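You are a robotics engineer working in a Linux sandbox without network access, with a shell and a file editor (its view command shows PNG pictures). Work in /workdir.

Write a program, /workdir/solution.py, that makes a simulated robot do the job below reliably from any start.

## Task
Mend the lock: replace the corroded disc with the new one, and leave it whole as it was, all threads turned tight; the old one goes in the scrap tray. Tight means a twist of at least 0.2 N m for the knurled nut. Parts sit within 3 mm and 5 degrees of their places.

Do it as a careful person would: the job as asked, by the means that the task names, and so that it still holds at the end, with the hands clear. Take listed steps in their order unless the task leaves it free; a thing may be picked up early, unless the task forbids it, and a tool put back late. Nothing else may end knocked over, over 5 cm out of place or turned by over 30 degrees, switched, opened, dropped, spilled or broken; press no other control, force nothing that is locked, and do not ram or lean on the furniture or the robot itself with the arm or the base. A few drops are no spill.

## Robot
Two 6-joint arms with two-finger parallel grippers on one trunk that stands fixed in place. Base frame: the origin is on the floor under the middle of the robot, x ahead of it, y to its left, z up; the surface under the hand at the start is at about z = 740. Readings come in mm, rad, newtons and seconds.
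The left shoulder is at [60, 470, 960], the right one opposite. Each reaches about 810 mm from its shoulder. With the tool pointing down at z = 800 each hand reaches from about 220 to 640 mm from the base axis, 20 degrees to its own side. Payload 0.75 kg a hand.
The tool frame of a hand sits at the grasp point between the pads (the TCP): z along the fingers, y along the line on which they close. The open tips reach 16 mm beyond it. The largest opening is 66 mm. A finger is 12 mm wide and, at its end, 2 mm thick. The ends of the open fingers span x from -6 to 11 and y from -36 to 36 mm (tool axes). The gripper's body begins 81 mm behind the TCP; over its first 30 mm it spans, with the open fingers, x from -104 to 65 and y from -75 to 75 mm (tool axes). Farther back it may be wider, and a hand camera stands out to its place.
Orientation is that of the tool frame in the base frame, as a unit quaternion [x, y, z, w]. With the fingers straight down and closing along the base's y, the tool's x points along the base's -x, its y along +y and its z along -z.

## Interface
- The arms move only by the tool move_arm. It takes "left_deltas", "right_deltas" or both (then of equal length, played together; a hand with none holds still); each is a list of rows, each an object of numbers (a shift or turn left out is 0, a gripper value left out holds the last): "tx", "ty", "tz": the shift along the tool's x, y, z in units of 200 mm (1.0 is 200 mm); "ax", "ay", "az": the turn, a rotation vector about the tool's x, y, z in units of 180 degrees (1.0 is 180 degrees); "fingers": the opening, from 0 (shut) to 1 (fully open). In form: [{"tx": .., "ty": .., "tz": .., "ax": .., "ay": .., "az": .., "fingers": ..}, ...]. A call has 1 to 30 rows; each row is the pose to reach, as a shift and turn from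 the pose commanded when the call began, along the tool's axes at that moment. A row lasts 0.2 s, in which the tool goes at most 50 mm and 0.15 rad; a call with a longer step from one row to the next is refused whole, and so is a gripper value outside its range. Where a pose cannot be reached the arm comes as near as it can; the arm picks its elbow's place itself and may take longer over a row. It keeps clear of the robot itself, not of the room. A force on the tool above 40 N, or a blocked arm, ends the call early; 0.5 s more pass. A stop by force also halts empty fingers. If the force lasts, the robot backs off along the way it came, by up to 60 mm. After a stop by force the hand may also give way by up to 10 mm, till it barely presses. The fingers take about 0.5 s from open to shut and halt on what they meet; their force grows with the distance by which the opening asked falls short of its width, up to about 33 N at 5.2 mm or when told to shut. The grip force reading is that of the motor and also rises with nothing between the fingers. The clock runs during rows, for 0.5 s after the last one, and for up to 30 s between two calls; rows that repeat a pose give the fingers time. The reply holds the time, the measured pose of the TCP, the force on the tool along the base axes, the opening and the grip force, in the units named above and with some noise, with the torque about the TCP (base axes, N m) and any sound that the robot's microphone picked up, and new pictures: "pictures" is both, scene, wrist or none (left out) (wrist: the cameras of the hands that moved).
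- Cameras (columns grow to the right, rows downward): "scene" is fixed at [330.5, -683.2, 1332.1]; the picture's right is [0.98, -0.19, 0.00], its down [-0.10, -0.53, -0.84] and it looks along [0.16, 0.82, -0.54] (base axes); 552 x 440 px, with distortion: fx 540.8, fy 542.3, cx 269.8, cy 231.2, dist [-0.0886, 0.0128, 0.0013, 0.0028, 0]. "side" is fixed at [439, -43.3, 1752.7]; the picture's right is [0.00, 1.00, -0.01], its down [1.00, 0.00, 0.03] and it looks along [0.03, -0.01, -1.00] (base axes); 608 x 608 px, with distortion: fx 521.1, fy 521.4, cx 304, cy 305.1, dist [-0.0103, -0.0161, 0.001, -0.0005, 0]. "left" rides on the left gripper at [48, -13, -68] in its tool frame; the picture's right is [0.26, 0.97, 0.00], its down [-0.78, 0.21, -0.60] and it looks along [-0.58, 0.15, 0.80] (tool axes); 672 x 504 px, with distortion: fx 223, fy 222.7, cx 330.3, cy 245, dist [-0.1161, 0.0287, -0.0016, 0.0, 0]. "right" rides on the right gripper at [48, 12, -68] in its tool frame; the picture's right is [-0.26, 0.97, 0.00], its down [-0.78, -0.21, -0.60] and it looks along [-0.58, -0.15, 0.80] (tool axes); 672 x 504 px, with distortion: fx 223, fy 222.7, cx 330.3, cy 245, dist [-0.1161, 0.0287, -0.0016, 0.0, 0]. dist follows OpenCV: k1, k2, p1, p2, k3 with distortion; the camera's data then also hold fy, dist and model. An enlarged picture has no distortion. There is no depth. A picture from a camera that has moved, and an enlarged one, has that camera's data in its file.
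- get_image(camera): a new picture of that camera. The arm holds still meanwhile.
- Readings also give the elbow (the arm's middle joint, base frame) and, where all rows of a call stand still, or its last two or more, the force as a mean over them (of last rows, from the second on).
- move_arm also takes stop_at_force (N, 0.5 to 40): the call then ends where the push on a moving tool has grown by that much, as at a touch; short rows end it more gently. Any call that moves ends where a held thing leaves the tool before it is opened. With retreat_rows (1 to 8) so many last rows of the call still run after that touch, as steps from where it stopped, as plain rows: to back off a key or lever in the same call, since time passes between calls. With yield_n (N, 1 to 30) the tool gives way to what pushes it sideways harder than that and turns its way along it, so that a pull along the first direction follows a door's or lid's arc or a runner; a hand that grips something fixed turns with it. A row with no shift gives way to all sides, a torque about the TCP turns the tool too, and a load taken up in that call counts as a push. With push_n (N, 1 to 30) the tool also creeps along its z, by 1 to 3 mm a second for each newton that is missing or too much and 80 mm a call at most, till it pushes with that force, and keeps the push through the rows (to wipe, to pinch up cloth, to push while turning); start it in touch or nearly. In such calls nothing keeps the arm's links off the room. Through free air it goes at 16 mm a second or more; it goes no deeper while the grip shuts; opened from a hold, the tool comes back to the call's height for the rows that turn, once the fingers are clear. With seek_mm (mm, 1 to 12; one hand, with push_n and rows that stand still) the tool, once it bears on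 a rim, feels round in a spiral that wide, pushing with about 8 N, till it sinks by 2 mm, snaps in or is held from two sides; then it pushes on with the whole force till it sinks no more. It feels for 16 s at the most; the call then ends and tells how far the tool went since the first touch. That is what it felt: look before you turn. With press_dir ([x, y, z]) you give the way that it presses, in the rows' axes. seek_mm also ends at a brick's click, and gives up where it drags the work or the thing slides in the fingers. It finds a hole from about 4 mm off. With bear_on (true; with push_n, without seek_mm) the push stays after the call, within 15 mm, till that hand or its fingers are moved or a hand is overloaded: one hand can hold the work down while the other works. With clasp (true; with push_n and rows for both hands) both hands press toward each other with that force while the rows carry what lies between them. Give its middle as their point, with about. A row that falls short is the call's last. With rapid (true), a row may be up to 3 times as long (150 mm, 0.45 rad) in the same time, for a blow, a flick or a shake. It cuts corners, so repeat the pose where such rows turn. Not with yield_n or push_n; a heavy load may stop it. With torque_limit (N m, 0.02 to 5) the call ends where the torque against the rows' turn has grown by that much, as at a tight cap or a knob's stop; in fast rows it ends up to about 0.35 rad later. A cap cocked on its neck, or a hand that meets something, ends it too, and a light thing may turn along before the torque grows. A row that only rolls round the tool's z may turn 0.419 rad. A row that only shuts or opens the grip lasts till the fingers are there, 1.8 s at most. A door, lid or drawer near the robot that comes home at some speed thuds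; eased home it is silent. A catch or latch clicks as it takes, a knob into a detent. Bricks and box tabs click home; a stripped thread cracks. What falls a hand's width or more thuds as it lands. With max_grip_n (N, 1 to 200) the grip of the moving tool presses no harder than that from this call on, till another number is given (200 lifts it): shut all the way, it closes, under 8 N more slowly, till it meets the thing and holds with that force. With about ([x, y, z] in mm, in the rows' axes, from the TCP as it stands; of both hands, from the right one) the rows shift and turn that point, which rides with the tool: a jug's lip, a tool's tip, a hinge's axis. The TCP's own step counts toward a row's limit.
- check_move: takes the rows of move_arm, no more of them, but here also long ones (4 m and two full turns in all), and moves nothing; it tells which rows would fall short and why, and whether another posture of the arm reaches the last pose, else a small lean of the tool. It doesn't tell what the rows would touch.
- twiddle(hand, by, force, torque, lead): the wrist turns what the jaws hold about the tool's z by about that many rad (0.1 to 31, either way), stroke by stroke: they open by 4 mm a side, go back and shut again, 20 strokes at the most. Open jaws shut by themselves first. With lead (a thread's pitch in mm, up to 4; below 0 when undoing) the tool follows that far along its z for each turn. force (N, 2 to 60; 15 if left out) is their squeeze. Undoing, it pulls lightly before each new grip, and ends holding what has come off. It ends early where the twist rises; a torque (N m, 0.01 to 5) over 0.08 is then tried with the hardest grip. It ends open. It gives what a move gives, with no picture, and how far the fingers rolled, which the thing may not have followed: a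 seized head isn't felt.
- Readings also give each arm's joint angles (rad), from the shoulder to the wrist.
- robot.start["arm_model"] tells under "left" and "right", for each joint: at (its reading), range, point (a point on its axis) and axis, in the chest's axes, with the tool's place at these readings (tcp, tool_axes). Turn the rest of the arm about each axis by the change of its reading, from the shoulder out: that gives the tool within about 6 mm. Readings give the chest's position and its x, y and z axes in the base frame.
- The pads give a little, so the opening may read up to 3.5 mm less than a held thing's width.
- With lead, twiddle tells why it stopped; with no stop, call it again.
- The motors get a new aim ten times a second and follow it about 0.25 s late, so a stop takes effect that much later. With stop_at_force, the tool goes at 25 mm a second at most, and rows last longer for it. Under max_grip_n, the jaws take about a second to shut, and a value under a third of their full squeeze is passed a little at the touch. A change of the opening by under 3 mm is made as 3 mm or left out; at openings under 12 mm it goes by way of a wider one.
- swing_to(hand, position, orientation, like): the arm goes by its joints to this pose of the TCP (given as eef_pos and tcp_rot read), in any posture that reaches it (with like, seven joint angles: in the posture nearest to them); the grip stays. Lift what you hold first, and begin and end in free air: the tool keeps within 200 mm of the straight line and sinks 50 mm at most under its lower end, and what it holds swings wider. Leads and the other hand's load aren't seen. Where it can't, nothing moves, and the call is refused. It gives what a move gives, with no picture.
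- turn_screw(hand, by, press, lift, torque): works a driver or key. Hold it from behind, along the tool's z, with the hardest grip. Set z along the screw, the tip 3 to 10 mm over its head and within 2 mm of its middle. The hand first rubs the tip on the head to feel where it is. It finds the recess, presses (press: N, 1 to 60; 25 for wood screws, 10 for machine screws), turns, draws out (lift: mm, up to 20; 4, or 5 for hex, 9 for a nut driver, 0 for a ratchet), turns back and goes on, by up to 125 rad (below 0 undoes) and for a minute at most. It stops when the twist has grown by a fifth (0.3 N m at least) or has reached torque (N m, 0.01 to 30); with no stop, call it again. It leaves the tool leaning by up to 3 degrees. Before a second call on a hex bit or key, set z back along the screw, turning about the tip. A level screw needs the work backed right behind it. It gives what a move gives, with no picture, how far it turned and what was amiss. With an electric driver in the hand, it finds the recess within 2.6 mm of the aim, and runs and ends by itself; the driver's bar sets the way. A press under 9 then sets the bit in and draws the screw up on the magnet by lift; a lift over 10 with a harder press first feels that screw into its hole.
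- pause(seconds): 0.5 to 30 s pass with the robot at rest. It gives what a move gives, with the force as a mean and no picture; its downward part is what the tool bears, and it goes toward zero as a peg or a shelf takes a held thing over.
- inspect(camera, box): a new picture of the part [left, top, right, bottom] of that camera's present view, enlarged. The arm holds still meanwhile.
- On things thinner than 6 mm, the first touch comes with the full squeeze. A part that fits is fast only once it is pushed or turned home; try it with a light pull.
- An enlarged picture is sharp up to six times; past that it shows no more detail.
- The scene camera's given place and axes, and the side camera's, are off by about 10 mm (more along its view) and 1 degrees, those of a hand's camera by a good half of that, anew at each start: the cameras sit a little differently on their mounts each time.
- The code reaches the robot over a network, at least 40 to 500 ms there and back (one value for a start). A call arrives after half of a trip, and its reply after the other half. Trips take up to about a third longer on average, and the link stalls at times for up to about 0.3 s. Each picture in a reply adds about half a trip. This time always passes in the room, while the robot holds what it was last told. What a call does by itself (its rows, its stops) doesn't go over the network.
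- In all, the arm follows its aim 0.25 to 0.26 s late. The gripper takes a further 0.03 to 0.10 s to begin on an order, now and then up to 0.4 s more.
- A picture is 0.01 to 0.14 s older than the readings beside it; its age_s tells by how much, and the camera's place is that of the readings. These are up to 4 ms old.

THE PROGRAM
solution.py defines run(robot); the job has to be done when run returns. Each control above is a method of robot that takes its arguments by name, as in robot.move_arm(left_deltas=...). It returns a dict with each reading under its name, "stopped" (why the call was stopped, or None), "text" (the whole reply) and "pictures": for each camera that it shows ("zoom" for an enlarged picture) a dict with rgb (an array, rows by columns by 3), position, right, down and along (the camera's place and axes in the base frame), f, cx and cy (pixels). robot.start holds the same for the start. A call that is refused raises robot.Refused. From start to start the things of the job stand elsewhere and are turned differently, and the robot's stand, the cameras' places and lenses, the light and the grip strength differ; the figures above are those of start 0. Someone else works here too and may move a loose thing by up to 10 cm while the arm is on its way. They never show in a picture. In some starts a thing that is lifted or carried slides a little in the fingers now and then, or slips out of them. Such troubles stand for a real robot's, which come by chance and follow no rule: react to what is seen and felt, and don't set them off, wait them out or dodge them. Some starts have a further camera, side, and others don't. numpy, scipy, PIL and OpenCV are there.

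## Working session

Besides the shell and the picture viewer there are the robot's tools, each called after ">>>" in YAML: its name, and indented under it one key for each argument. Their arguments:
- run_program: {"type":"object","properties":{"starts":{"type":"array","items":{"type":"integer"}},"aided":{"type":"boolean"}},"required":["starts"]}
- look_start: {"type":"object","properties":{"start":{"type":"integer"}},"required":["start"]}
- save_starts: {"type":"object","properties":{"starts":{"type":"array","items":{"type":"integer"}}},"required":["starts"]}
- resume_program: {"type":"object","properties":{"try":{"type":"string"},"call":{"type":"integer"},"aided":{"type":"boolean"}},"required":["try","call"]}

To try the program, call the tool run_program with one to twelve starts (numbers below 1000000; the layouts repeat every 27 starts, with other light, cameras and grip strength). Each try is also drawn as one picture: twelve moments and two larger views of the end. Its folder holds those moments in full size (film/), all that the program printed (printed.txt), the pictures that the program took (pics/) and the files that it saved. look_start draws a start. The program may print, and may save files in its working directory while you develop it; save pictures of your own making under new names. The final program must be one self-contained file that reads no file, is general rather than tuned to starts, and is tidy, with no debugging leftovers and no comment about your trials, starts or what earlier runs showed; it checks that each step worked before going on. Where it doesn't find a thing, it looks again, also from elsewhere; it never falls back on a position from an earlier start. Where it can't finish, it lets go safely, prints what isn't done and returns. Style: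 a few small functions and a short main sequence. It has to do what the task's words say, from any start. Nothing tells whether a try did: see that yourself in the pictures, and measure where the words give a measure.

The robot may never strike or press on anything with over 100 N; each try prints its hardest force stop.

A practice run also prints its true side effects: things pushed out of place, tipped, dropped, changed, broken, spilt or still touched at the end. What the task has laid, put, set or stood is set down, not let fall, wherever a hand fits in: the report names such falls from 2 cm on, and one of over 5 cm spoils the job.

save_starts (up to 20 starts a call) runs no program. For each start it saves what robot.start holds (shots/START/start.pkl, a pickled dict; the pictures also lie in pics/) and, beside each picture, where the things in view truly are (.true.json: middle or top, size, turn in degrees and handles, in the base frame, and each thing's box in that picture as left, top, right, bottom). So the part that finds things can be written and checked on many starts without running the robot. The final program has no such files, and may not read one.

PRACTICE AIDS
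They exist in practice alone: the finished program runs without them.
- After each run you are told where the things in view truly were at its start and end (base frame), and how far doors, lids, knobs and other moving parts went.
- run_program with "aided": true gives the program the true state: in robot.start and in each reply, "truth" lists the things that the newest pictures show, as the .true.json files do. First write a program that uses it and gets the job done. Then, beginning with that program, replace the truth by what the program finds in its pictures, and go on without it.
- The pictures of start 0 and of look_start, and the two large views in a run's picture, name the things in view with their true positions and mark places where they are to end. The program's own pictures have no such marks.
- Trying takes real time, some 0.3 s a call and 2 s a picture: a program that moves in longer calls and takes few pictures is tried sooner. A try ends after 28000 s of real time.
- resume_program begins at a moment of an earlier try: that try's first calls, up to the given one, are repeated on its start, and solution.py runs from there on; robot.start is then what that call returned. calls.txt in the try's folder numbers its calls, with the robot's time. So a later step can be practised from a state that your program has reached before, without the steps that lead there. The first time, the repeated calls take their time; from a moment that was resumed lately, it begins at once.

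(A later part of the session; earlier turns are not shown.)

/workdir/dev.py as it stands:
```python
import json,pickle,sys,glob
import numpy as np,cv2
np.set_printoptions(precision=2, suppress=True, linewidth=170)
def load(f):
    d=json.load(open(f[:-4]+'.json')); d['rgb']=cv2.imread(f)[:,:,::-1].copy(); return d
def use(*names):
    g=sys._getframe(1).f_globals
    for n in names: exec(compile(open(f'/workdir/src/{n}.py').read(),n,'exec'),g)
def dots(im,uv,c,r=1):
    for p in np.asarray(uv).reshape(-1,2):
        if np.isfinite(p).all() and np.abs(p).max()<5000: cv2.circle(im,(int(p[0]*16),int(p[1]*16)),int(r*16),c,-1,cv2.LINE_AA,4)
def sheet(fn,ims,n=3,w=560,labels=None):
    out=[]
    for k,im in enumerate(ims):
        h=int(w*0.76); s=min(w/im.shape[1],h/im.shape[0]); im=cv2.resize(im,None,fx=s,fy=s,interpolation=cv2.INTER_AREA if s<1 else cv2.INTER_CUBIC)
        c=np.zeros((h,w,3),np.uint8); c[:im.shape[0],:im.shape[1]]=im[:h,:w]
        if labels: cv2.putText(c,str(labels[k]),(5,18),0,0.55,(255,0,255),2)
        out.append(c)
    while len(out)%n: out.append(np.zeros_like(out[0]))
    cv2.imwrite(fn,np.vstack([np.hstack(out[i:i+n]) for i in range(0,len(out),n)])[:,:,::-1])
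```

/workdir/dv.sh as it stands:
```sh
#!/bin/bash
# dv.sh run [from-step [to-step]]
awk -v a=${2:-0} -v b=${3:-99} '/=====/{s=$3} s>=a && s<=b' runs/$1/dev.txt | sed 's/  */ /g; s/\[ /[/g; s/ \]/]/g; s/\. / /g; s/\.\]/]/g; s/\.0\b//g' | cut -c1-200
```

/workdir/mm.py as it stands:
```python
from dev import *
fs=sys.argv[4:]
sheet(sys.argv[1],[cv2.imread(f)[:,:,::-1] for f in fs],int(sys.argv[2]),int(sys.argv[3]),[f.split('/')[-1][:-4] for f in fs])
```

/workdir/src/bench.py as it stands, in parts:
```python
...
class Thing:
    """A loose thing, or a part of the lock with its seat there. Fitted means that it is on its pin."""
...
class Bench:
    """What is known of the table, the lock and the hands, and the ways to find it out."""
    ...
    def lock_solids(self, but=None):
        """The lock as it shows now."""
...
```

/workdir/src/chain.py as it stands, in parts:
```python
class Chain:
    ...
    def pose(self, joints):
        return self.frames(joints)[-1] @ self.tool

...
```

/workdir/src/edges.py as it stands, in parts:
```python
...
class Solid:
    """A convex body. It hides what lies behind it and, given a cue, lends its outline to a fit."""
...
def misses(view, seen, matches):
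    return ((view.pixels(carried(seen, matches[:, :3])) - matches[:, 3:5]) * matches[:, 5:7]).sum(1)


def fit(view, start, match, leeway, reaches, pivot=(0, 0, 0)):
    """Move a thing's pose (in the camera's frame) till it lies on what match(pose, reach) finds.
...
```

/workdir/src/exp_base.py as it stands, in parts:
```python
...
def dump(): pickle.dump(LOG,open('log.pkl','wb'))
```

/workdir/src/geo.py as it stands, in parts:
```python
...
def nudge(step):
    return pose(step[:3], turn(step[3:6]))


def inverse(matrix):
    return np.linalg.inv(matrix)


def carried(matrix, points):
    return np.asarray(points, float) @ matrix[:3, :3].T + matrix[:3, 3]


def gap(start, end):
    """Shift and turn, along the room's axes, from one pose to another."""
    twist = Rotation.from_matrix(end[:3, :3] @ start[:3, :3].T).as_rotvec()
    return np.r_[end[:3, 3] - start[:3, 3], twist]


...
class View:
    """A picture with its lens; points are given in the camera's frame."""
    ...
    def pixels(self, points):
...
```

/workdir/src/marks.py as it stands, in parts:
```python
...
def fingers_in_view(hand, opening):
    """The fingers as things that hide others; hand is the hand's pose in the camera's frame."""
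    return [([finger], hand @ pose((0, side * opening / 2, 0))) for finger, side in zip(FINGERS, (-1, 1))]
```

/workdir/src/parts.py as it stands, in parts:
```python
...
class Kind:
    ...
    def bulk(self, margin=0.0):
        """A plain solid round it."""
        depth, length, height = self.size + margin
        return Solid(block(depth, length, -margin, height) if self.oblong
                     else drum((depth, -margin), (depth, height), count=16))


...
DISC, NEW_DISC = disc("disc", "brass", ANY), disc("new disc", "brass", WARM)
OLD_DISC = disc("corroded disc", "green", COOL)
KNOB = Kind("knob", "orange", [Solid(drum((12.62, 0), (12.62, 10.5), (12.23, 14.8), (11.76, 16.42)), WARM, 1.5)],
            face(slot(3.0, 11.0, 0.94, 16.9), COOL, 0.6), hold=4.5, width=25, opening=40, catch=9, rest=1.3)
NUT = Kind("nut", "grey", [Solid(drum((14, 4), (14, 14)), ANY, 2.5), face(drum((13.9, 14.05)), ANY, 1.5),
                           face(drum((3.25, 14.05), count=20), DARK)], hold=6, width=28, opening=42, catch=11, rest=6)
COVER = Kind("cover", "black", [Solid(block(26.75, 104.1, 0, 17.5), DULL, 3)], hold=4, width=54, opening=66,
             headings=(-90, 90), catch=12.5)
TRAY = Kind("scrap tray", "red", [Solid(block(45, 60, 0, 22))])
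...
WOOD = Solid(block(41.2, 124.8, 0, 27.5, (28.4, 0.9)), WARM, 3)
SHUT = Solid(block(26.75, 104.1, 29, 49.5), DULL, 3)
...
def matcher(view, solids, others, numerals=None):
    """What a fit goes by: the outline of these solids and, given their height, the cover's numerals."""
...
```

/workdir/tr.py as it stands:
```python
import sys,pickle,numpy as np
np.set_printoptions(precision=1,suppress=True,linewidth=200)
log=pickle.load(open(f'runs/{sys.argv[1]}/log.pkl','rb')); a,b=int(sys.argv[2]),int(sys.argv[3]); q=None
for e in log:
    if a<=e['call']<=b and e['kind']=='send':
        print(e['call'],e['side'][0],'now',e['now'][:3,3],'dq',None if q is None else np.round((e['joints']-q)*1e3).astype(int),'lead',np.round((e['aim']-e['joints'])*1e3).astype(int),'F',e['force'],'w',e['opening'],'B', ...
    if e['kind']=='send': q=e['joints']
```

```bash
cd /workdir; ./dv.sh 027_start200 9 9; echo; ./dv.sh 027_start205 5 5 | tail -32
```

```text
[242] ===== 9 put on the new disc t None real 534
[242] grasp new disc left 0.5 -29 0.2
[242] grasp new disc right 0.1 40 0.1
[245] pick out new disc 0.72 [422 -192] was [422 -190]
[247] examine new disc 0.93 0.52 [0 -0.1 2.3] [0.9 0.3 -56.2] at [422 -192.1 741.7] -56.2 T[421 -192 746] z740 y-147 t0
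[247] grasp new disc right 0.1 34 0.1
[250] pick out new disc 0.74 [422 -192] was [422 -192.1]
[252] examine new disc 0.92 0.55 [-0.2 0.2 2.8] [1 -0.2 0] at [421.8 -191.8 742.2] -56.2 T[421 -192 746] z740 y-147 t0
[253] landed [-0 0.2 0.6]
[257] load new disc 0.9 0.64 [-0.9 -0.4 0.1] [1 -0 0.3] w 28.9
[257] TROUBLE there is no room for the new disc
[258] TROUBLE there is no room for the new disc
[259] TROUBLE there is no room for the new disc
[260] TROUBLE there is no room for the new disc
[261] TROUBLE there is no room for the new disc
[262] TROUBLE there is no room for the new disc
[263] TROUBLE there is no room for the new disc
[264] TROUBLE there is no room for the new disc
[265] TROUBLE there is no room for the new disc
[266] TROUBLE there is no room for the new disc
[267] TROUBLE there is no room for the new disc
[268] TROUBLE there is no room for the new disc
[268] END real 804

[113] stroke 1.5 [-0.3 0.2 0.2] [1.2 -3.9 -3.9] 25.2 -0.03 T[467 -51 798] z791 y88 t0
[117] stroke 1.9 [0.5 -1.2 -0.4] [1.4 -4 -4] 25.2 -0.02 T[467 -51 799] z792 y-137 t0
[121] stroke 2.3 [-0.2 0.1 1.5] [1.3 -3.9 -3.3] 25.2 -0.02 T[467 -51 799] z792 y-2 t0
[125] stroke 2.7 [-0.7 1.3 -0.3] [1 -3.3 -3.4] 25.2 -0.04 T[467 -51 800] z793 y132 t0
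[129] stroke 3.1 [0.2 -0.9 -1.9] [1.1 -3.7 -4] 25 -0.05 T[467 -51 800] z793 y-92 t0
[133] stroke 3.4 [0.4 -0.9 0.6] [1.3 -4 -3.7] 25.2 -0.05 T[467 -51 800] z793 y43 t0
[137] stroke 3.8 [-0 -0.5 -0.9] [1.3 -4 -4] 25.2 -0.02 T[467 -51 801] z794 y178 t0
[141] stroke 4.2 [0.2 -0.5 -0.2] [1.4 -4 -4] 25 -0.05 T[467 -51 801] z794 y-48 t0
[145] stroke 4.6 [-0.1 0.3 -0] [1.3 -3.8 -4] 25 -0.04 T[467 -51 801] z794 y87 t0
[149] stroke 5 [0 -0.3 -0.7] [1.4 -4 -4] 25.2 -0.05 T[467 -51 802] z795 y-137 t0
[153] stroke 5.3 [0.2 -0.2 -1.1] [1.5 -4 -4] 25.2 -0.03 T[467 -51 802] z795 y-3 t0
[157] stroke 5.7 [0 -0.4 -0.4] [1.5 -4 -4] 25.2 -0.07 T[467 -51 803] z796 y133 t0
[162] sight r 0 0.48 [1.5 0.3 -2.4] [-0.2 0.3 0.2]
[162] sight r 12 0.48 [-0.1 -0.8 -2.5] [0.2 0.5 -0.6]
[162] sight r 24 0.48 [-0.1 -0.8 -2.6] [0.2 0.5 -0.6]
[162] TROUBLE the lock does not look as it should
[166] sight r 12 0.47 [-0.2 -1.4 -3.3] [0.9 -1.3 -0.6]
[166] sight r 24 0.5 [-0.2 -1.4 -3.7] [1.1 -1.3 -0.6]
[166] TROUBLE the lock does not look as it should
[170] sight r 12 0.49 [-0 -1.3 -3.1] [0.9 -1.4 -0.5]
[170] sight r 24 0.49 [-0 -1.3 -3.1] [0.8 -1.4 -0.5]
[170] TROUBLE the lock does not look as it should
[174] sight r 12 0.48 [-0.1 -1.3 -3.3] [0.8 -1.3 -0.5]
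[174] sight r 24 0.47 [-0.1 -1.3 -3.3] [0.9 -1.3 -0.5]
[174] TROUBLE the lock does not look as it should
[178] sight r 12 0.48 [-0 -1.4 -3.2] [0.9 -1.4 -0.5]
[178] sight r 24 0.47 [-0.1 -1.4 -3.2] [0.8 -1.4 -0.5]
[178] TROUBLE the lock does not look as it should
[182] sight r 12 0.44 [-0.4 -1.4 -3.6] [1 -1.5 -0.6]
[182] sight r 24 0.48 [-0.5 -1.5 -3.8] [1.1 -1.5 -0.6]
[182] TROUBLE the lock does not look as it should
[187] END real 440
```

```bash
cd /workdir; r=runs/027_start201; python3 mm.py v/a.png 3 620 $r/d0301* $r/d0314* $r/d0315* $r/d0320* $r/d0328* $(ls runs/027_start205/d0162* | head -1); python3 tr.py 027_start201 302 318 | cut -c1-120
```

```text
302 l now [469.   51.  803.1] dq [ -5  29  -5  12 -15  -4] lead [ -2  -2 -28   3   6  -3] F [-4.7  5.   0.1] w 27.8 B [[
303 l now [469.8  50.3 801.2] dq [-1  6 -5  2 -2 -1] lead [ -2  -3 -21   0   1   0] F [-3.7  4.3  1.1] w 27.8 B [[-2, 3]
304 l now [470.1  49.6 798.8] dq [ 1  5 -1 -2 -5  4] lead [ -2  -4 -17   2   0  -3] F [-3.5  3.7  0.5] w 27.8 B [[-2, 3]
305 l now [471.1  49.  798. ] dq [ -2   0   4   3 -11  -5] lead [ -1   0 -19  -2   5   2] F [-1.1  0.7  1.6] w 27.0 B [[
306 l now [470.8  49.2 793.3] dq [ 1 10 -4 -1 -1  0] lead [ -1  -6 -13  -1  -1   4] F [-1.4  0.7  0. ] w 27.0 B [[-2, 3]
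307 l now [471.   48.7 792.2] dq [ 0  1  2  0 -6  1] lead [ -1  -2 -13  -2  -1   4] F [-2.   1.1  1.3] w 27.0 B [[-2, 3]
308 l now [471.2  48.8 788.2] dq [ 0  9 -4 -1 -3  1] lead [-1 -7 -8 -1 -5  5] F [-1.7  1.8  1.5] w 27.0 B [[-2, 3], [-34
309 l now [471.   48.9 785.8] dq [ 0  3  3 -1 -6  1] lead [-1 -5 -9 -1 -6  5] F [-2.4  2.6  1.8] w 27.0 B [[-2, 3], [-34
310 l now [471.   49.  782.9] dq [ 0  4  2 -1 -6  1] lead [-1 -5 -9 -1 -6  5] F [-2.6  2.4  1.5] w 27.0 B [[-2, 3], [-34
311 l now [470.8  48.9 780.1] dq [ 0  4  2 -1 -6  1] lead [ -2  -4 -10  -1  -6   4] F [-2.   1.5  2.5] w 27.0 B [[-2, 3]
312 l now [471.   48.8 777.1] dq [ 0  6  0  0 -5  1] lead [-1 -5 -8 -2 -7  5] F [-2.5  1.1  2.4] w 27.0 B [[-2, 3], [-34
313 l now [471.3  49.  775.5] dq [-1  3  0  0 -3  0] lead [ -1  -3  -7  -2 -10   6] F [-2.6  4.3  8.7] w 27.0 B [[-2, 3]
316 l now [471.4  48.9 774.5] dq [  1   0   4  -3 -10   3] lead [ -1  -3 -11   1   0   3] F [0.  0.  1.8] w 37.8 B [[-2,
317 l now [470.2  50.4 795.6] dq [  0 -25 -29   5  73 -10] lead [ -2 -55  -6   4  -8  -5] F [-1.2  1.6 -2.6] w 37.8 B [[
318 l now [468.5  52.6 786. ] dq [ -1  12   9   1 -10   5] lead [-1 -7 -6 -2 -5  1] F [-1.9  1.8  0.9] w 37.8 B [[-2, 3]
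```

View /workdir/v/a.png

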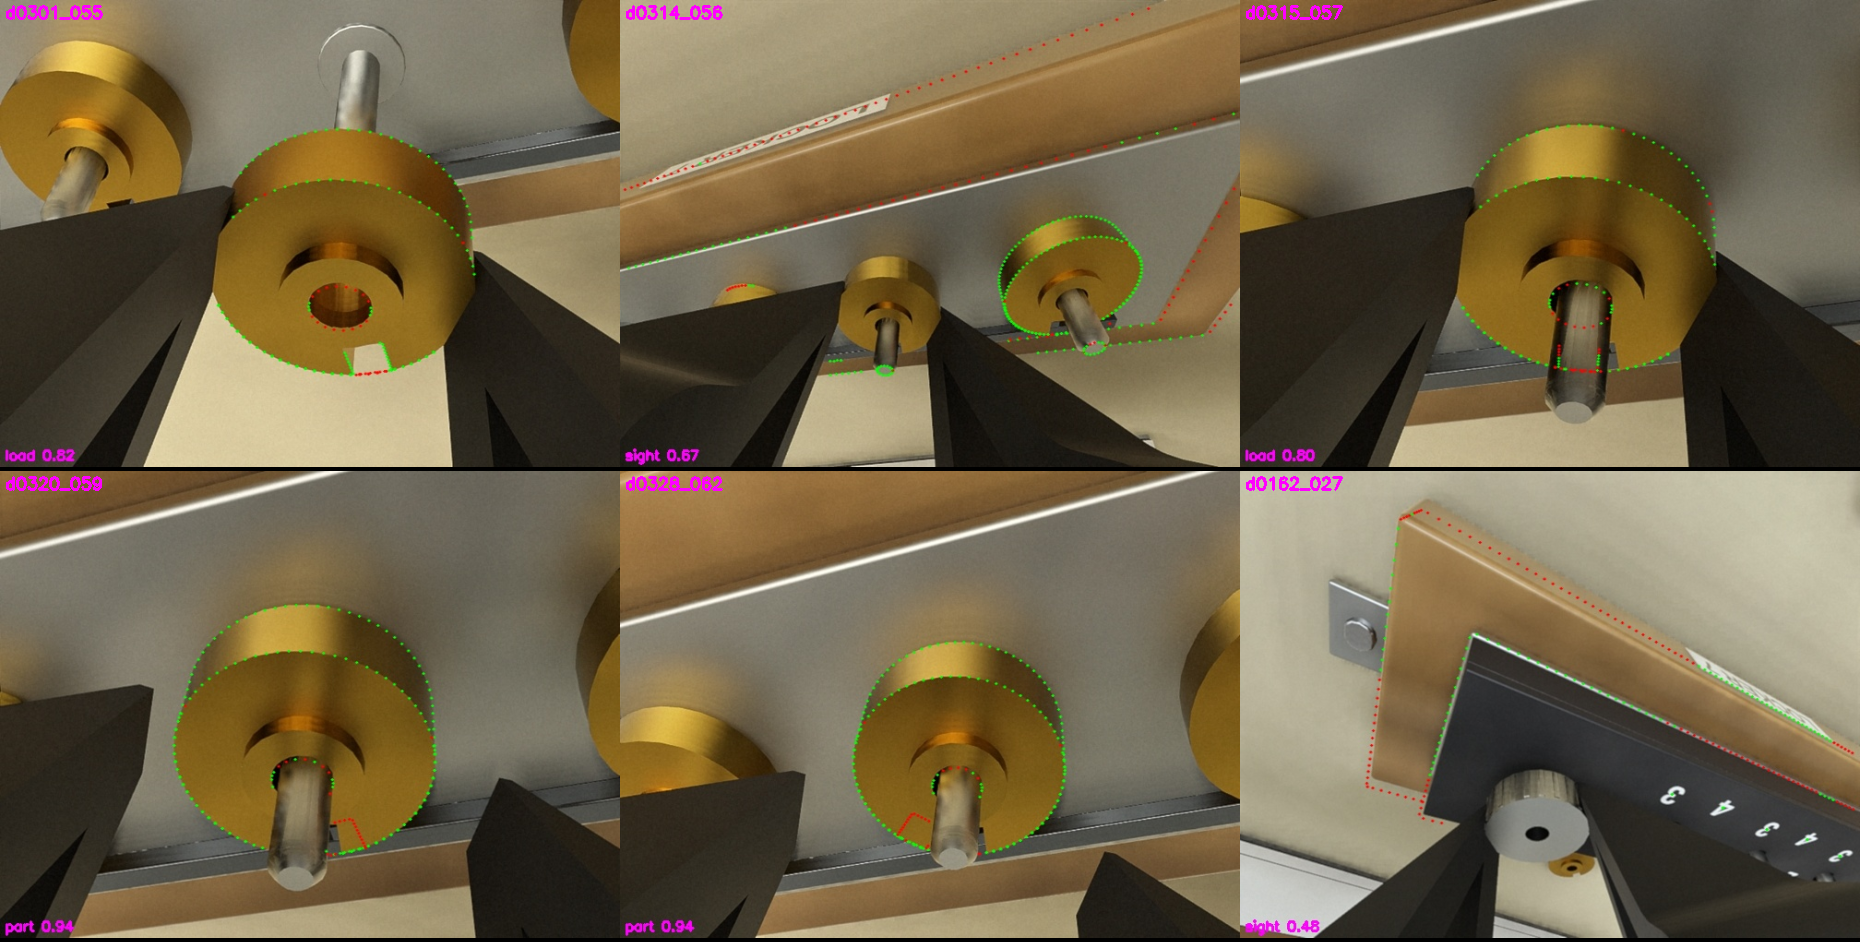

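```bash
cd /workdir; grep -h "load knob" runs/027_*/dev.txt | awk '{print $NF}' | sort | uniq -c; grep -h -A1 "heard: pop" runs/027_*/dev.txt | grep load | sed 's/  */ /g' | cut -c1-90 | head -24; grep -h "load corroded\|load new" runs/027_*/dev.txt | sed 's/  */ /g' | awk '{print $3,$(NF-2),$NF}' | tr '\n' ';' | cut -c1-900
cat > an23.py <<'EOF'
from dev import *
import re,os,time
use('geo','edges','marks','parts','chart','chain','hand','bench')
np.set_printoptions(precision=1)
KINDS={k.name:k for k in (DISC,NEW_DISC,OLD_DISC,KNOB,NUT,COVER,TRAY)}
def sights(run):
    log={e['call']:e for e in pickle.load(open(f'runs/{run}/log.pkl','rb')) if e['kind']=='look'}
    S=pickle.load(open(f'runs/{run}/states.pkl','rb')); step=0; seen=set(); out=[]
    for l in open(f'runs/{run}/dev.txt'):
        w=l.split()
        if w[1]=='=====': step=int(w[2])
        if w[1]=='sight' and w[0] not in seen:
            seen.add(w[0]); c=int(w[0][1:-1]); e=log[c]; s=S[step]
            b=Bench.__new__(Bench); T=[Thing(KINDS[d['kind']]) for d in s['things']]
            for t,d in zip(T,s['things']): t.offset,t.fitted=d['offset'],d['fitted']
            b.knobs,b.discs,(b.nut,b.cover,b.new_disc,b.tray)=T[:3],T[3:6],T[6:]
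            part={2:T[0],3:T[1],4:T[2],5:T[6],6:T[7],7:T[4],8:T[4],9:T[8],10:T[7],11:T[6],12:T[0],13:T[1],14:T[2]}[step]
            others=fingers_in_view(e['mount'],e['opening'])
            if e['part']: others=others+[([part.kind.bulk(3)],e['mount']@e['load'])]
            elif step>=9: part.fitted=True
            out.append(dict(run=run,call=c,step=step,rough=w[3]!='0',share=float(w[4]),e=e,solids=b.lock_solids(part if e['part'] else None),others=others,pivot=(0,part.offset[1],60),start=e['mount']@inverse(e['now'])@s['lock'],f=f'runs/{run}/pics/{c:03d}_zoom.png'))
    return out
def tips(s,seen): return (inverse(seen)@s['e']['mount'])[:3,3]
if __name__=='__main__':
    ims=[]; rng=np.random.default_rng(0); L=[]
    for run in sorted(glob.glob('runs/027_*')):
        for s in sights(run[5:]):
            if s['step']==9 and s['call']>340 or (s['run'].endswith('205') and s['call']>166): continue
            v=View(load(s['f'])); m=matcher(v,s['solids'],s['others'],50 if SHUT in s['solids'] else None); best=(0,None)
            for k in range(7):
                st=s['start'] if k==0 else (best[1] if k>3 else s['start'])@pose(s['pivot'])@nudge(rng.normal(size=6)*([1,1,1.5,.012,.012,.008]))@pose(np.negative(s['pivot']))
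                T,sh=fit(v,st,m,[10]*3+[0.06]*3,(20,14,10,6,4,3),s['pivot'])
                if sh>best[0]: best=(sh,T)
            s['ref']=best; L.append(s); print(s['run'][-3:],s['call'],s['step'],s['share'],round(best[0],2),flush=True)
    pickle.dump({(s['run'],s['call']):s['ref'] for s in L},open('v/ref027.pkl','wb'))
EOF
time python3 an23.py > v/o.txt; awk '{printf "%s:%s:%s %s>%s | ", $1,$2,$3,$4,$5} END{print NR}' v/o.txt
```

```text
     18 23.7
     22 23.8
      6 23.9
      2 24.0
[28] load knob 0.83 0.86 [-0.2 0.1 0.2] [ 0.2 0.8 -0.3] w 23.9
[51] load knob 0.9 0.87 [-0.1 -0.2 0.3] [-1.2 0.8 -2. ] w 23.9
[76] load knob 0.76 0.82 [-0.1 0.3 0.8] [0.7 0.1 0.9] w 23.9
[29] load knob 0.98 0.88 [ 0.5 -0.3 0.1] [ 0.3 -0.1 -0.5] w 23.8
[51] load knob 0.9 0.85 [ 0.4 -0.3 0.1] [-0.5 0.7 -1.1] w 23.8
[80] load knob 0.95 0.84 [0.6 1.1 1. ] [1.8 1.8 1.3] w 24.0
[29] load knob 0.8 0.86 [0.1 0. 0.3] [-0.3 0.4 -0. ] w 23.8
[52] load knob 0.85 0.86 [ 0.2 -0.3 -0.3] [-0.7 0.5 -1.4] w 23.8
[78] load knob 0.97 0.84 [0.5 1.1 0.9] [2.2 1.3 0.2] w 23.8
[30] load knob 0.89 0.88 [ 0.6 -0.5 -0.2] [ 0.2 0.2 -1. ] w 23.8
[53] load knob 0.96 0.88 [ 0.6 -0.5 -0.4] [ 0.2 -0.2 -1. ] w 23.8
[76] load knob 0.97 0.87 [ 0.4 -0.5 -0.8] [-1.2 -0.3 -1.8] w 23.8
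[28] load knob 0.93 0.88 [-0.3 0.3 -0.1] [-0. 0.7 -1. ] w 23.8
[51] load knob 0.95 0.88 [-0.5 0.6 0. ] [ 0.3 0.5 -1.1] w 23.8
[74] load knob 0.95 0.88 [-0.3 0.4 -0.3] [-0.6 -0.2 -2. ] w 23.8
[28] load knob 0.82 0.87 [-0.1 0. 0.1] [-0.5 0.3 -0.9] w 23.7
[52] load knob 0.89 0.84 [-0.4 0.1 0.7] [-0.5 1.5 -1.4] w 23.7
[75] load knob 0.89 0.85 [ 0. -0.1 -0. ] [-0.6 -1. -1. ] w 23.7
[29] load knob 0.86 0.88 [-0.3 0.3 0.1] [-0.5 1.1 -1.3] w 23.7
[51] load knob 0.8 0.88 [-0.2 0.4 -0.1] [-0.1 0.5 -1.5] w 23.7
[78] load knob 0.85 0.86 [-0.1 0.1 0.3] [-1. 0.5 -1.3] w 23.7
[28] load knob 0.92 0.88 [-0.2 0.4 0.6] [ 0.1 -0.3 -0.9] w 23.7
[49] load knob 0.97 0.88 [ 0. -0. 0.1] [ 0. -0.3 -1.3] w 23.7
[72] load knob 0.97 0.86 [ 0.1 -0.1 0.4] [-1.3 0.2 -1.9] w 23.7
corroded -24.2] 27.0;corroded 0.1] 27.0;new 0.3] 28.9;corroded -5.1] 27.0;corroded -0.] 27.0;new -1.1] 27.8;new -0.4] 27.5;new ] 27.8;new -0.2] 27.8;new ] 27.0;new 37.4] 26.7;new 0.2] 26.7;new -0.8] 27.8;new -0.2] 27.8;new -0.1] 27.5;new -0.1] 27.5;new -17.2] 26.7;new -4.3] 26.7;new 0.1] 26.7;new -1.7] 27.5;new -0.2] 27.5;new -18.5] 26.7;new -15.4] 26.7;new ] 26.7;new -5.4] 27.0;new -0.2] 27.0;new -8.1] 27.0;new -4.1] 27.0;new 0.] 27.0;new -0.4] 27.8;new -0.1] 27.8;new -4.7] 27.0;new -0.7] 27.0;new 0.] 27.0;new ] 27.0;new -0.2] 27.0;new -11.9] 27.0;corroded -17.6] 26.9;corroded ] 26.9;new 1.2] 28.5;corroded -5.3] 27.1;corroded ] 27.1;new 0.4] 28.4;corroded -7.9] 26.6;corroded 0.1] 26.6;new 8.1] 27.0;corroded -8.6] 27.1;corroded -0.1] 27.1;new -0.9] 27.1;corroded -6.3] 26.7;corroded ] 26.7;new -2.1] 27.0;
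0Traceback (most recent call last):
  File "/workdir/an23.py", line 29, in <module>
    v=View(load(s['f'])); m=matcher(v,s['solids'],s['others'],50 if SHUT in s['solids'] else None); best=(0,None)
           ~~~~^^^^^^^^
  File "/workdir/dev.py", line 5, in load
    d=json.load(open(f[:-4]+'.json')); d['rgb']=cv2.imread(f)[:,:,::-1].copy(); return d
                ~~~~^^^^^^^^^^^^^^^^
FileNotFoundError: [Errno 2] No such file or directory: 'runs/027_start200/pics/019_zoom.json'

real	0m0.707s
user	0m0.745s
sys	0m0.080s
```

```bash
cd /workdir; ls runs/027_start200/pics | grep png | tr '\n' ' '; echo; grep -n "inspect\|get_image" runs/027_start200/calls.txt | awk '{print $1}' | cut -d: -f2 | tr '\n' ' '; ls runs/027_start201/pics | grep -c png;  grep -c "inspect\|get_image" runs/027_start201/calls.txt
```

```text
000_left.png 000_right.png 000_scene.png 000_side.png 002_zoom.png 004_zoom.png 007_left.png 008_zoom.png 010_left.png 014_right.png 015_zoom.png 016_zoom.png 019_right.png 023_zoom.png 026_zoom.png 027_zoom.png 029_zoom.png 034_zoom.png 037_left.png 038_zoom.png 051_zoom.png 053_zoom.png 054_zoom.png 057_zoom.png 063_zoom.png 065_left.png 066_zoom.png 079_zoom.png 081_zoom.png 082_zoom.png 085_zoom.png 089_zoom.png 094_zoom.png 096_left.png 097_zoom.png 111_zoom.png 113_zoom.png 114_zoom.png 117_zoom.png 196_zoom.png 197_zoom.png 214_zoom.png 215_zoom.png 218_zoom.png 220_right.png 221_zoom.png 232_zoom.png 234_zoom.png 235_zoom.png 238_zoom.png 242_zoom.png 244_left.png 245_zoom.png 257_zoom.png 258_zoom.png 260_zoom.png 262_zoom.png 263_zoom.png 265_zoom.png 271_zoom.png 273_left.png 274_zoom.png 283_left.png 287_right.png 289_zoom.png 292_right.png 294_zoom.png 299_zoom.png 
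2 4 6 7 9 12 13 14 16 19 21 22 24 28 30 31 41 43 44 46 51 53 54 64 66 67 69 72 76 78 79 90 92 93 95 161 162 177 178 181 183 184 194 196 197 199 203 205 206 217 218 220 222 223 225 230 232 233 242 245 247 250 252 257 175
171
```

```bash
cd /workdir; python3 - <<'EOF'
s=open('an23.py').read()
s=s.replace("    S=pickle.load(open(f'runs/{run}/states.pkl','rb')); step=0","    F=dict(zip(log,[f for f in sorted(glob.glob(f'runs/{run}/pics/*.png'),key=lambda f:int(os.path.basename(f).split('_')[0])) if '/000_' not in f]))\n    S=pickle.load(open(f'runs/{run}/states.pkl','rb')); step=0")
s=s.replace("f=f'runs/{run}/pics/{c:03d}_zoom.png'","f=F[c]")
open('an23.py','w').write(s)
EOF
time python3 an23.py > v/o.txt; awk '{printf "%s:%s:%s %s>%s | ", $1,$2,$3,$4,$5} END{print NR}' v/o.txt
```

```text
200:19:2 0.86>0.86 | 200:21:2 0.76>0.74 | 200:24:2 0.77>0.82 | 200:41:3 0.8>0.8 | 200:43:3 0.73>0.73 | 200:46:3 0.8>0.81 | 200:64:4 0.71>0.71 | 200:66:4 0.69>0.68 | 200:69:4 0.73>0.68 | 200:72:4 0.72>0.72 | 200:90:5 0.82>0.83 | 200:92:5 0.91>0.91 | 200:95:5 0.93>0.93 | 200:161:5 0.91>0.92 | 200:177:5 0.84>0.87 | 200:194:6 0.78>0.77 | 200:196:6 0.63>0.63 | 200:199:6 0.81>0.81 | 200:217:7 0.84>0.85 | 200:220:8 0.81>0.81 | 200:222:8 0.77>0.77 | 200:225:8 0.83>0.83 | 201:20:2 0.79>0.79 | 201:22:2 0.95>0.95 | 201:25:2 0.89>0.89 | 201:42:3 0.78>0.78 | 201:44:3 0.94>0.94 | 201:47:3 0.87>0.87 | 201:65:4 0.82>0.82 | 201:67:4 0.67>0.66 | 201:70:4 0.61>0.64 | 201:73:4 0.63>0.65 | 201:76:4 0.63>0.63 | 201:93:5 0.59>0.76 | 201:95:5 0.84>0.85 | 201:98:5 0.87>0.86 | 201:165:5 0.72>0.72 | 201:181:5 0.72>0.72 | 201:198:6 0.88>0.89 | 201:200:6 0.88>0.88 | 201:203:6 0.89>0.89 | 201:223:7 0.88>0.88 | 201:226:8 0.82>0.82 | 201:228:8 0.75>0.75 | 201:231:8 0.73>0.77 | 201:297:9 0.83>0.83 | 201:300:9 0.75>0.75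 | 201:314:9 0.67>0.7 | 201:319:9 0.76>0.76 | 201:325:9 0.83>0.83 | 201:327:9 0.76>0.76 | 201:330:9 0.77>0.77 | 202:20:2 0.75>0.76 | 202:22:2 0.78>0.8 | 202:25:2 0.84>0.86 | 202:42:3 0.82>0.82 | 202:44:3 0.78>0.78 | 202:47:3 0.77>0.77 | 202:66:4 0.68>0.68 | 202:68:4 0.64>0.65 | 202:71:4 0.6>0.62 | 202:74:4 0.6>0.61 | 202:91:5 0.7>0.71 | 202:93:5 0.76>0.76 | 202:96:5 0.84>0.84 | 202:162:5 0.83>0.82 | 202:178:5 0.84>0.84 | 202:195:6 0.84>0.84 | 202:197:6 0.62>0.56 | 202:200:6 0.72>0.72 | 202:218:7 0.87>0.87 | 202:221:8 0.79>0.79 | 202:223:8 0.75>0.76 | 202:226:8 0.8>0.81 | 203:20:2 0.84>0.85 | 203:22:2 0.73>0.81 | 203:25:2 0.8>0.81 | 203:43:3 0.67>0.67 | 203:45:3 0.88>0.88 | 203:48:3 0.77>0.79 | 203:66:4 0.69>0.78 | 203:68:4 0.86>0.87 | 203:71:4 0.8>0.81 | 203:92:5 0.82>0.86 | 203:94:5 0.67>0.65 | 203:97:5 0.84>0.85 | 203:163:5 0.95>0.95 | 203:183:5 0.97>0.93 | 203:201:6 0.93>0.92 | 203:203:6 0.89>0.89 | 203:206:6 0.87>0.87 | 203:209:6 0.84>0.85 | 203:228:7 0.87>0.87 | 203:231:8 0.87>0.87 | 203:233:8 0.8>0.78 | 203:236:8 0.83>0.82 | 204:19:2 0.88>0.88 | 204:21:2 0.67>0.72 | 204:24:2 0.81>0.84 | 204:41:3 0.86>0.86 | 204:43:3 0.69>0.7 | 204:46:3 0.85>0.86 | 204:65:4 0.7>0.75 | 204:67:4 0.79>0.82 | 204:70:4 0.71>0.83 | 204:88:5 0.75>0.75 | 204:90:5 0.73>0.75 | 204:93:5 0.75>0.75 | 204:159:5 0.74>0.81 | 204:175:5 0.73>0.78 | 204:192:6 0.82>0.84 | 204:194:6 0.82>0.82 | 204:197:6 0.83>0.83 | 204:216:7 0.92>0.93 | 204:219:8 0.87>0.87 | 204:221:8 0.88>0.88 | 204:224:8 0.86>0.87 | 205:19:2 0.88>0.88 | 205:21:2 0.79>0.88 | 205:24:2 0.87>0.87 | 205:40:3 0.82>0.82 | 205:42:3 0.65>0.66 | 205:45:3 0.62>0.63 | 205:48:3 0.62>0.63 | 205:64:4 0.72>0.72 | 205:66:4 0.68>0.67 | 205:69:4 0.69>0.66 | 205:88:5 0.76>0.76 | 205:90:5 0.65>0.63 | 205:93:5 0.63>0.71 | 205:96:5 0.64>0.66 | 205:162:5 0.48>0.49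 | 205:166:5 0.47>0.49 | 206:19:2 0.86>0.86 | 206:21:2 0.96>0.96 | 206:24:2 0.9>0.9 | 206:42:3 0.81>0.81 | 206:44:3 0.96>0.96 | 206:47:3 0.92>0.92 | 206:65:4 0.84>0.85 | 206:67:4 0.73>0.74 | 206:70:4 0.76>0.77 | 206:73:4 0.79>0.82 | 206:91:5 0.81>0.81 | 206:93:5 0.93>0.93 | 206:96:5 0.89>0.89 | 206:162:5 0.87>0.9 | 206:178:5 0.86>0.88 | 206:196:6 0.66>0.67 | 206:198:6 0.74>0.75 | 206:201:6 0.73>0.74 | 206:204:6 0.54>0.6 | 206:224:7 0.9>0.9 | 206:227:8 0.8>0.8 | 206:229:8 0.77>0.77 | 206:232:8 0.72>0.72 | 207:19:2 0.88>0.88 | 207:21:2 0.95>0.94 | 207:24:2 0.93>0.95 | 207:40:3 0.71>0.71 | 207:42:3 0.67>0.69 | 207:45:3 0.81>0.81 | 207:63:4 0.93>0.94 | 207:65:4 0.95>0.95 | 207:68:4 0.94>0.94 | 207:85:5 0.77>0.77 | 207:87:5 0.73>0.75 | 207:90:5 0.7>0.7 | 207:93:5 0.67>0.68 | 207:159:5 0.72>0.72 | 207:175:5 0.73>0.72 | 207:192:6 0.77>0.78 | 207:194:6 0.83>0.85 | 207:197:6 0.77>0.75 | 207:215:7 0.91>0.91 | 207:218:8 0.86>0.86 | 207:220:8 0.76>0.76 | 207:223:8 0.74>0.74 | 178
real	5m9.204s
user	4m40.152s
sys	0m36.953s
```

```bash
cd /workdir; cat > an24.py <<'EOF'
from an23 import *
R=pickle.load(open('v/ref027.pkl','rb')); ims=[]; lab=[]
for run,c in (('205',162),('205',45),('202',71),('202',197),('206',204),('207',93)):
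    s=[s for s in sights('027_start'+run) if s['call']==c][0]; v=View(load(s['f'])); sh,T=R[(s['run'],c)]
    m=matcher(v,s['solids'],s['others'],50 if SHUT in s['solids'] else None)(T,12); im=v.rgb.copy()
    uv=v.pixels(carried(T,m[:,:3])); ok=(m[:,7]>0)&(np.abs(misses(v,T,m))<1.5)
    dots(im,uv[ok],(0,255,0),1.2); dots(im,uv[~ok],(255,0,0),1.2); dots(im,m[~ok&(m[:,7]>0),3:5],(0,0,255),1.2); ims.append(im); lab.append(f'{run}:{c} f={v.focal[0]:.0f}')
sheet('v/a.png',ims,3,660,lab)
EOF
python3 an24.py
```

```text
(no output)
```

View /workdir/v/a.png

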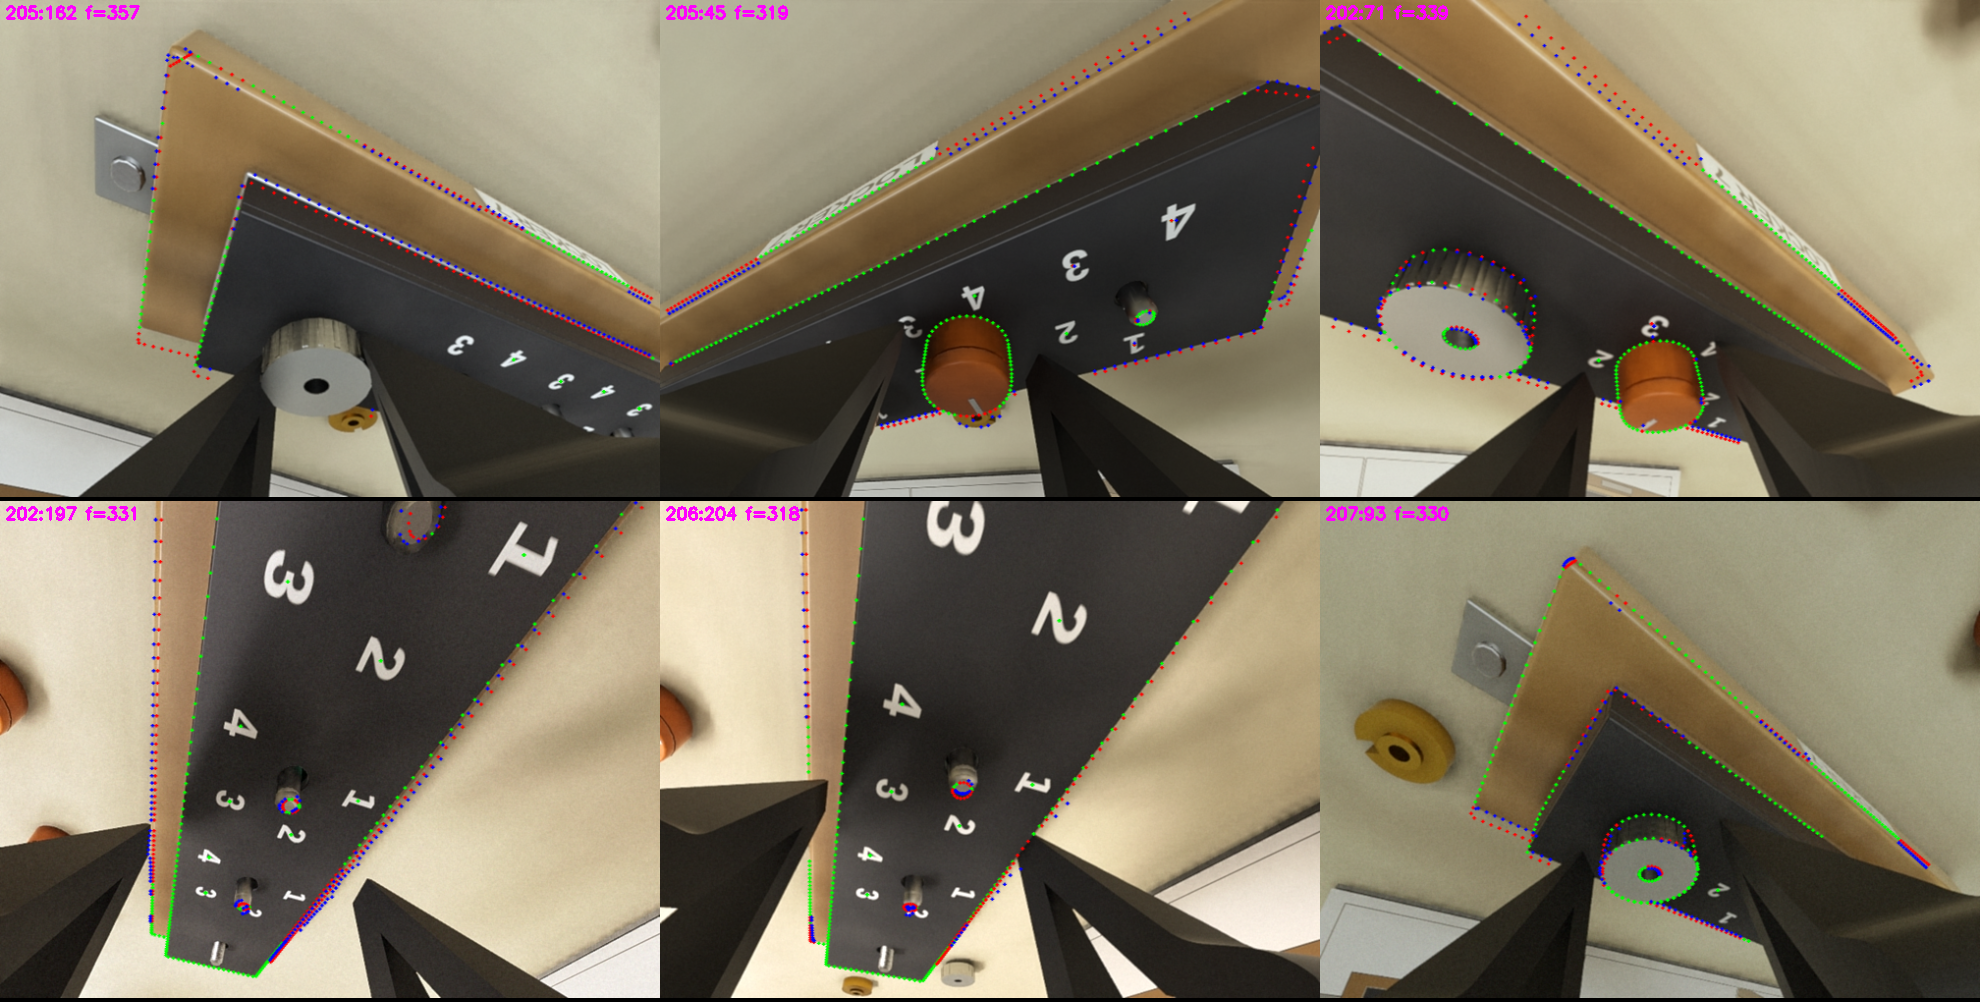

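```bash
cd /workdir; cat > an24.py <<'EOF'
from an23 import *
R=pickle.load(open('v/ref027.pkl','rb')); ims=[]; lab=[]
for run,c in (('205',162),('205',45),('202',71),('202',197),('206',204),('207',93)):
    s=[s for s in sights('027_start'+run) if s['call']==c][0]; v=View(load(s['f'])); sh,T0=R[(s['run'],c)]
    S=[Solid(WOOD.corners)]+s['solids'][1:]
    T,sh2=fit(v,s['start'],matcher(v,S,s['others'],50),[10]*3+[0.06]*3,(14,10,6,4,3,3),s['pivot'])
    M=matcher(v,s['solids'],s['others'],50); T3,sh3=fit(v,T,M,[10]*3+[0.06]*3,(4,3,3),s['pivot'])
    g=gap(inverse(T0)@s['e']['mount'],inverse(T)@s['e']['mount']); g3=gap(inverse(T0)@s['e']['mount'],inverse(T3)@s['e']['mount'])
    print(run,c,round(sh,2),'nowood',round(sh2,2),g[:3],np.degrees(g[3:]),'then all',round(sh3,2),g3[:3],np.degrees(g3[3:]))
    m=M(T,12); im=v.rgb.copy()
    uv=v.pixels(carried(T,m[:,:3])); ok=(m[:,7]>0)&(np.abs(misses(v,T,m))<1.5)
    dots(im,uv[ok],(0,255,0),1.2); dots(im,uv[~ok],(255,0,0),1.2); dots(im,m[~ok&(m[:,7]>0),3:5],(0,0,255),1.2); ims.append(im); lab.append(f'{run}:{c} f={v.focal[0]:.0f}')
sheet('v/a.png',ims,3,660,lab)
EOF
python3 an24.py
```

```text
205 162 0.49 nowood 1.0 [-0.2 -0.1  2. ] [-0.6 -4.   0.3] then all 0.56 [-0.3 -0.1  2.1] [-0.6 -4.2  0.3]
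205 45 0.63 nowood 0.79 [-0.2  0.1  0.1] [-0.7 -1.9 -0.5] then all 0.6 [-0.2  0.1  0.3] [-0.7 -0.2 -0.2]
202 71 0.62 nowood 0.66 [-1.  -0.5  0.5] [-0.9 -3.1 -0.4] then all 0.53 [-1.  -0.6  0.6] [-0.9 -3.2 -0.4]
202 197 0.56 nowood 0.78 [ 0. -0. -0.] [-0.   0.1 -0. ] then all 0.56 [ 0.  -0.  -0.1] [-0.1  0.1 -0. ]
206 204 0.6 nowood 0.8 [ 0. -0. -0.] [ 0.  -0.1  0. ] then all 0.58 [ 0. -0. -0.] [-0.  -0.2  0. ]
207 93 0.68 nowood 0.92 [-0.4 -0.4  0.4] [-0.6 -2.1  0.3] then all 0.68 [-0.2 -0.3  0.2] [ 0.1 -1.7  0.7]
```

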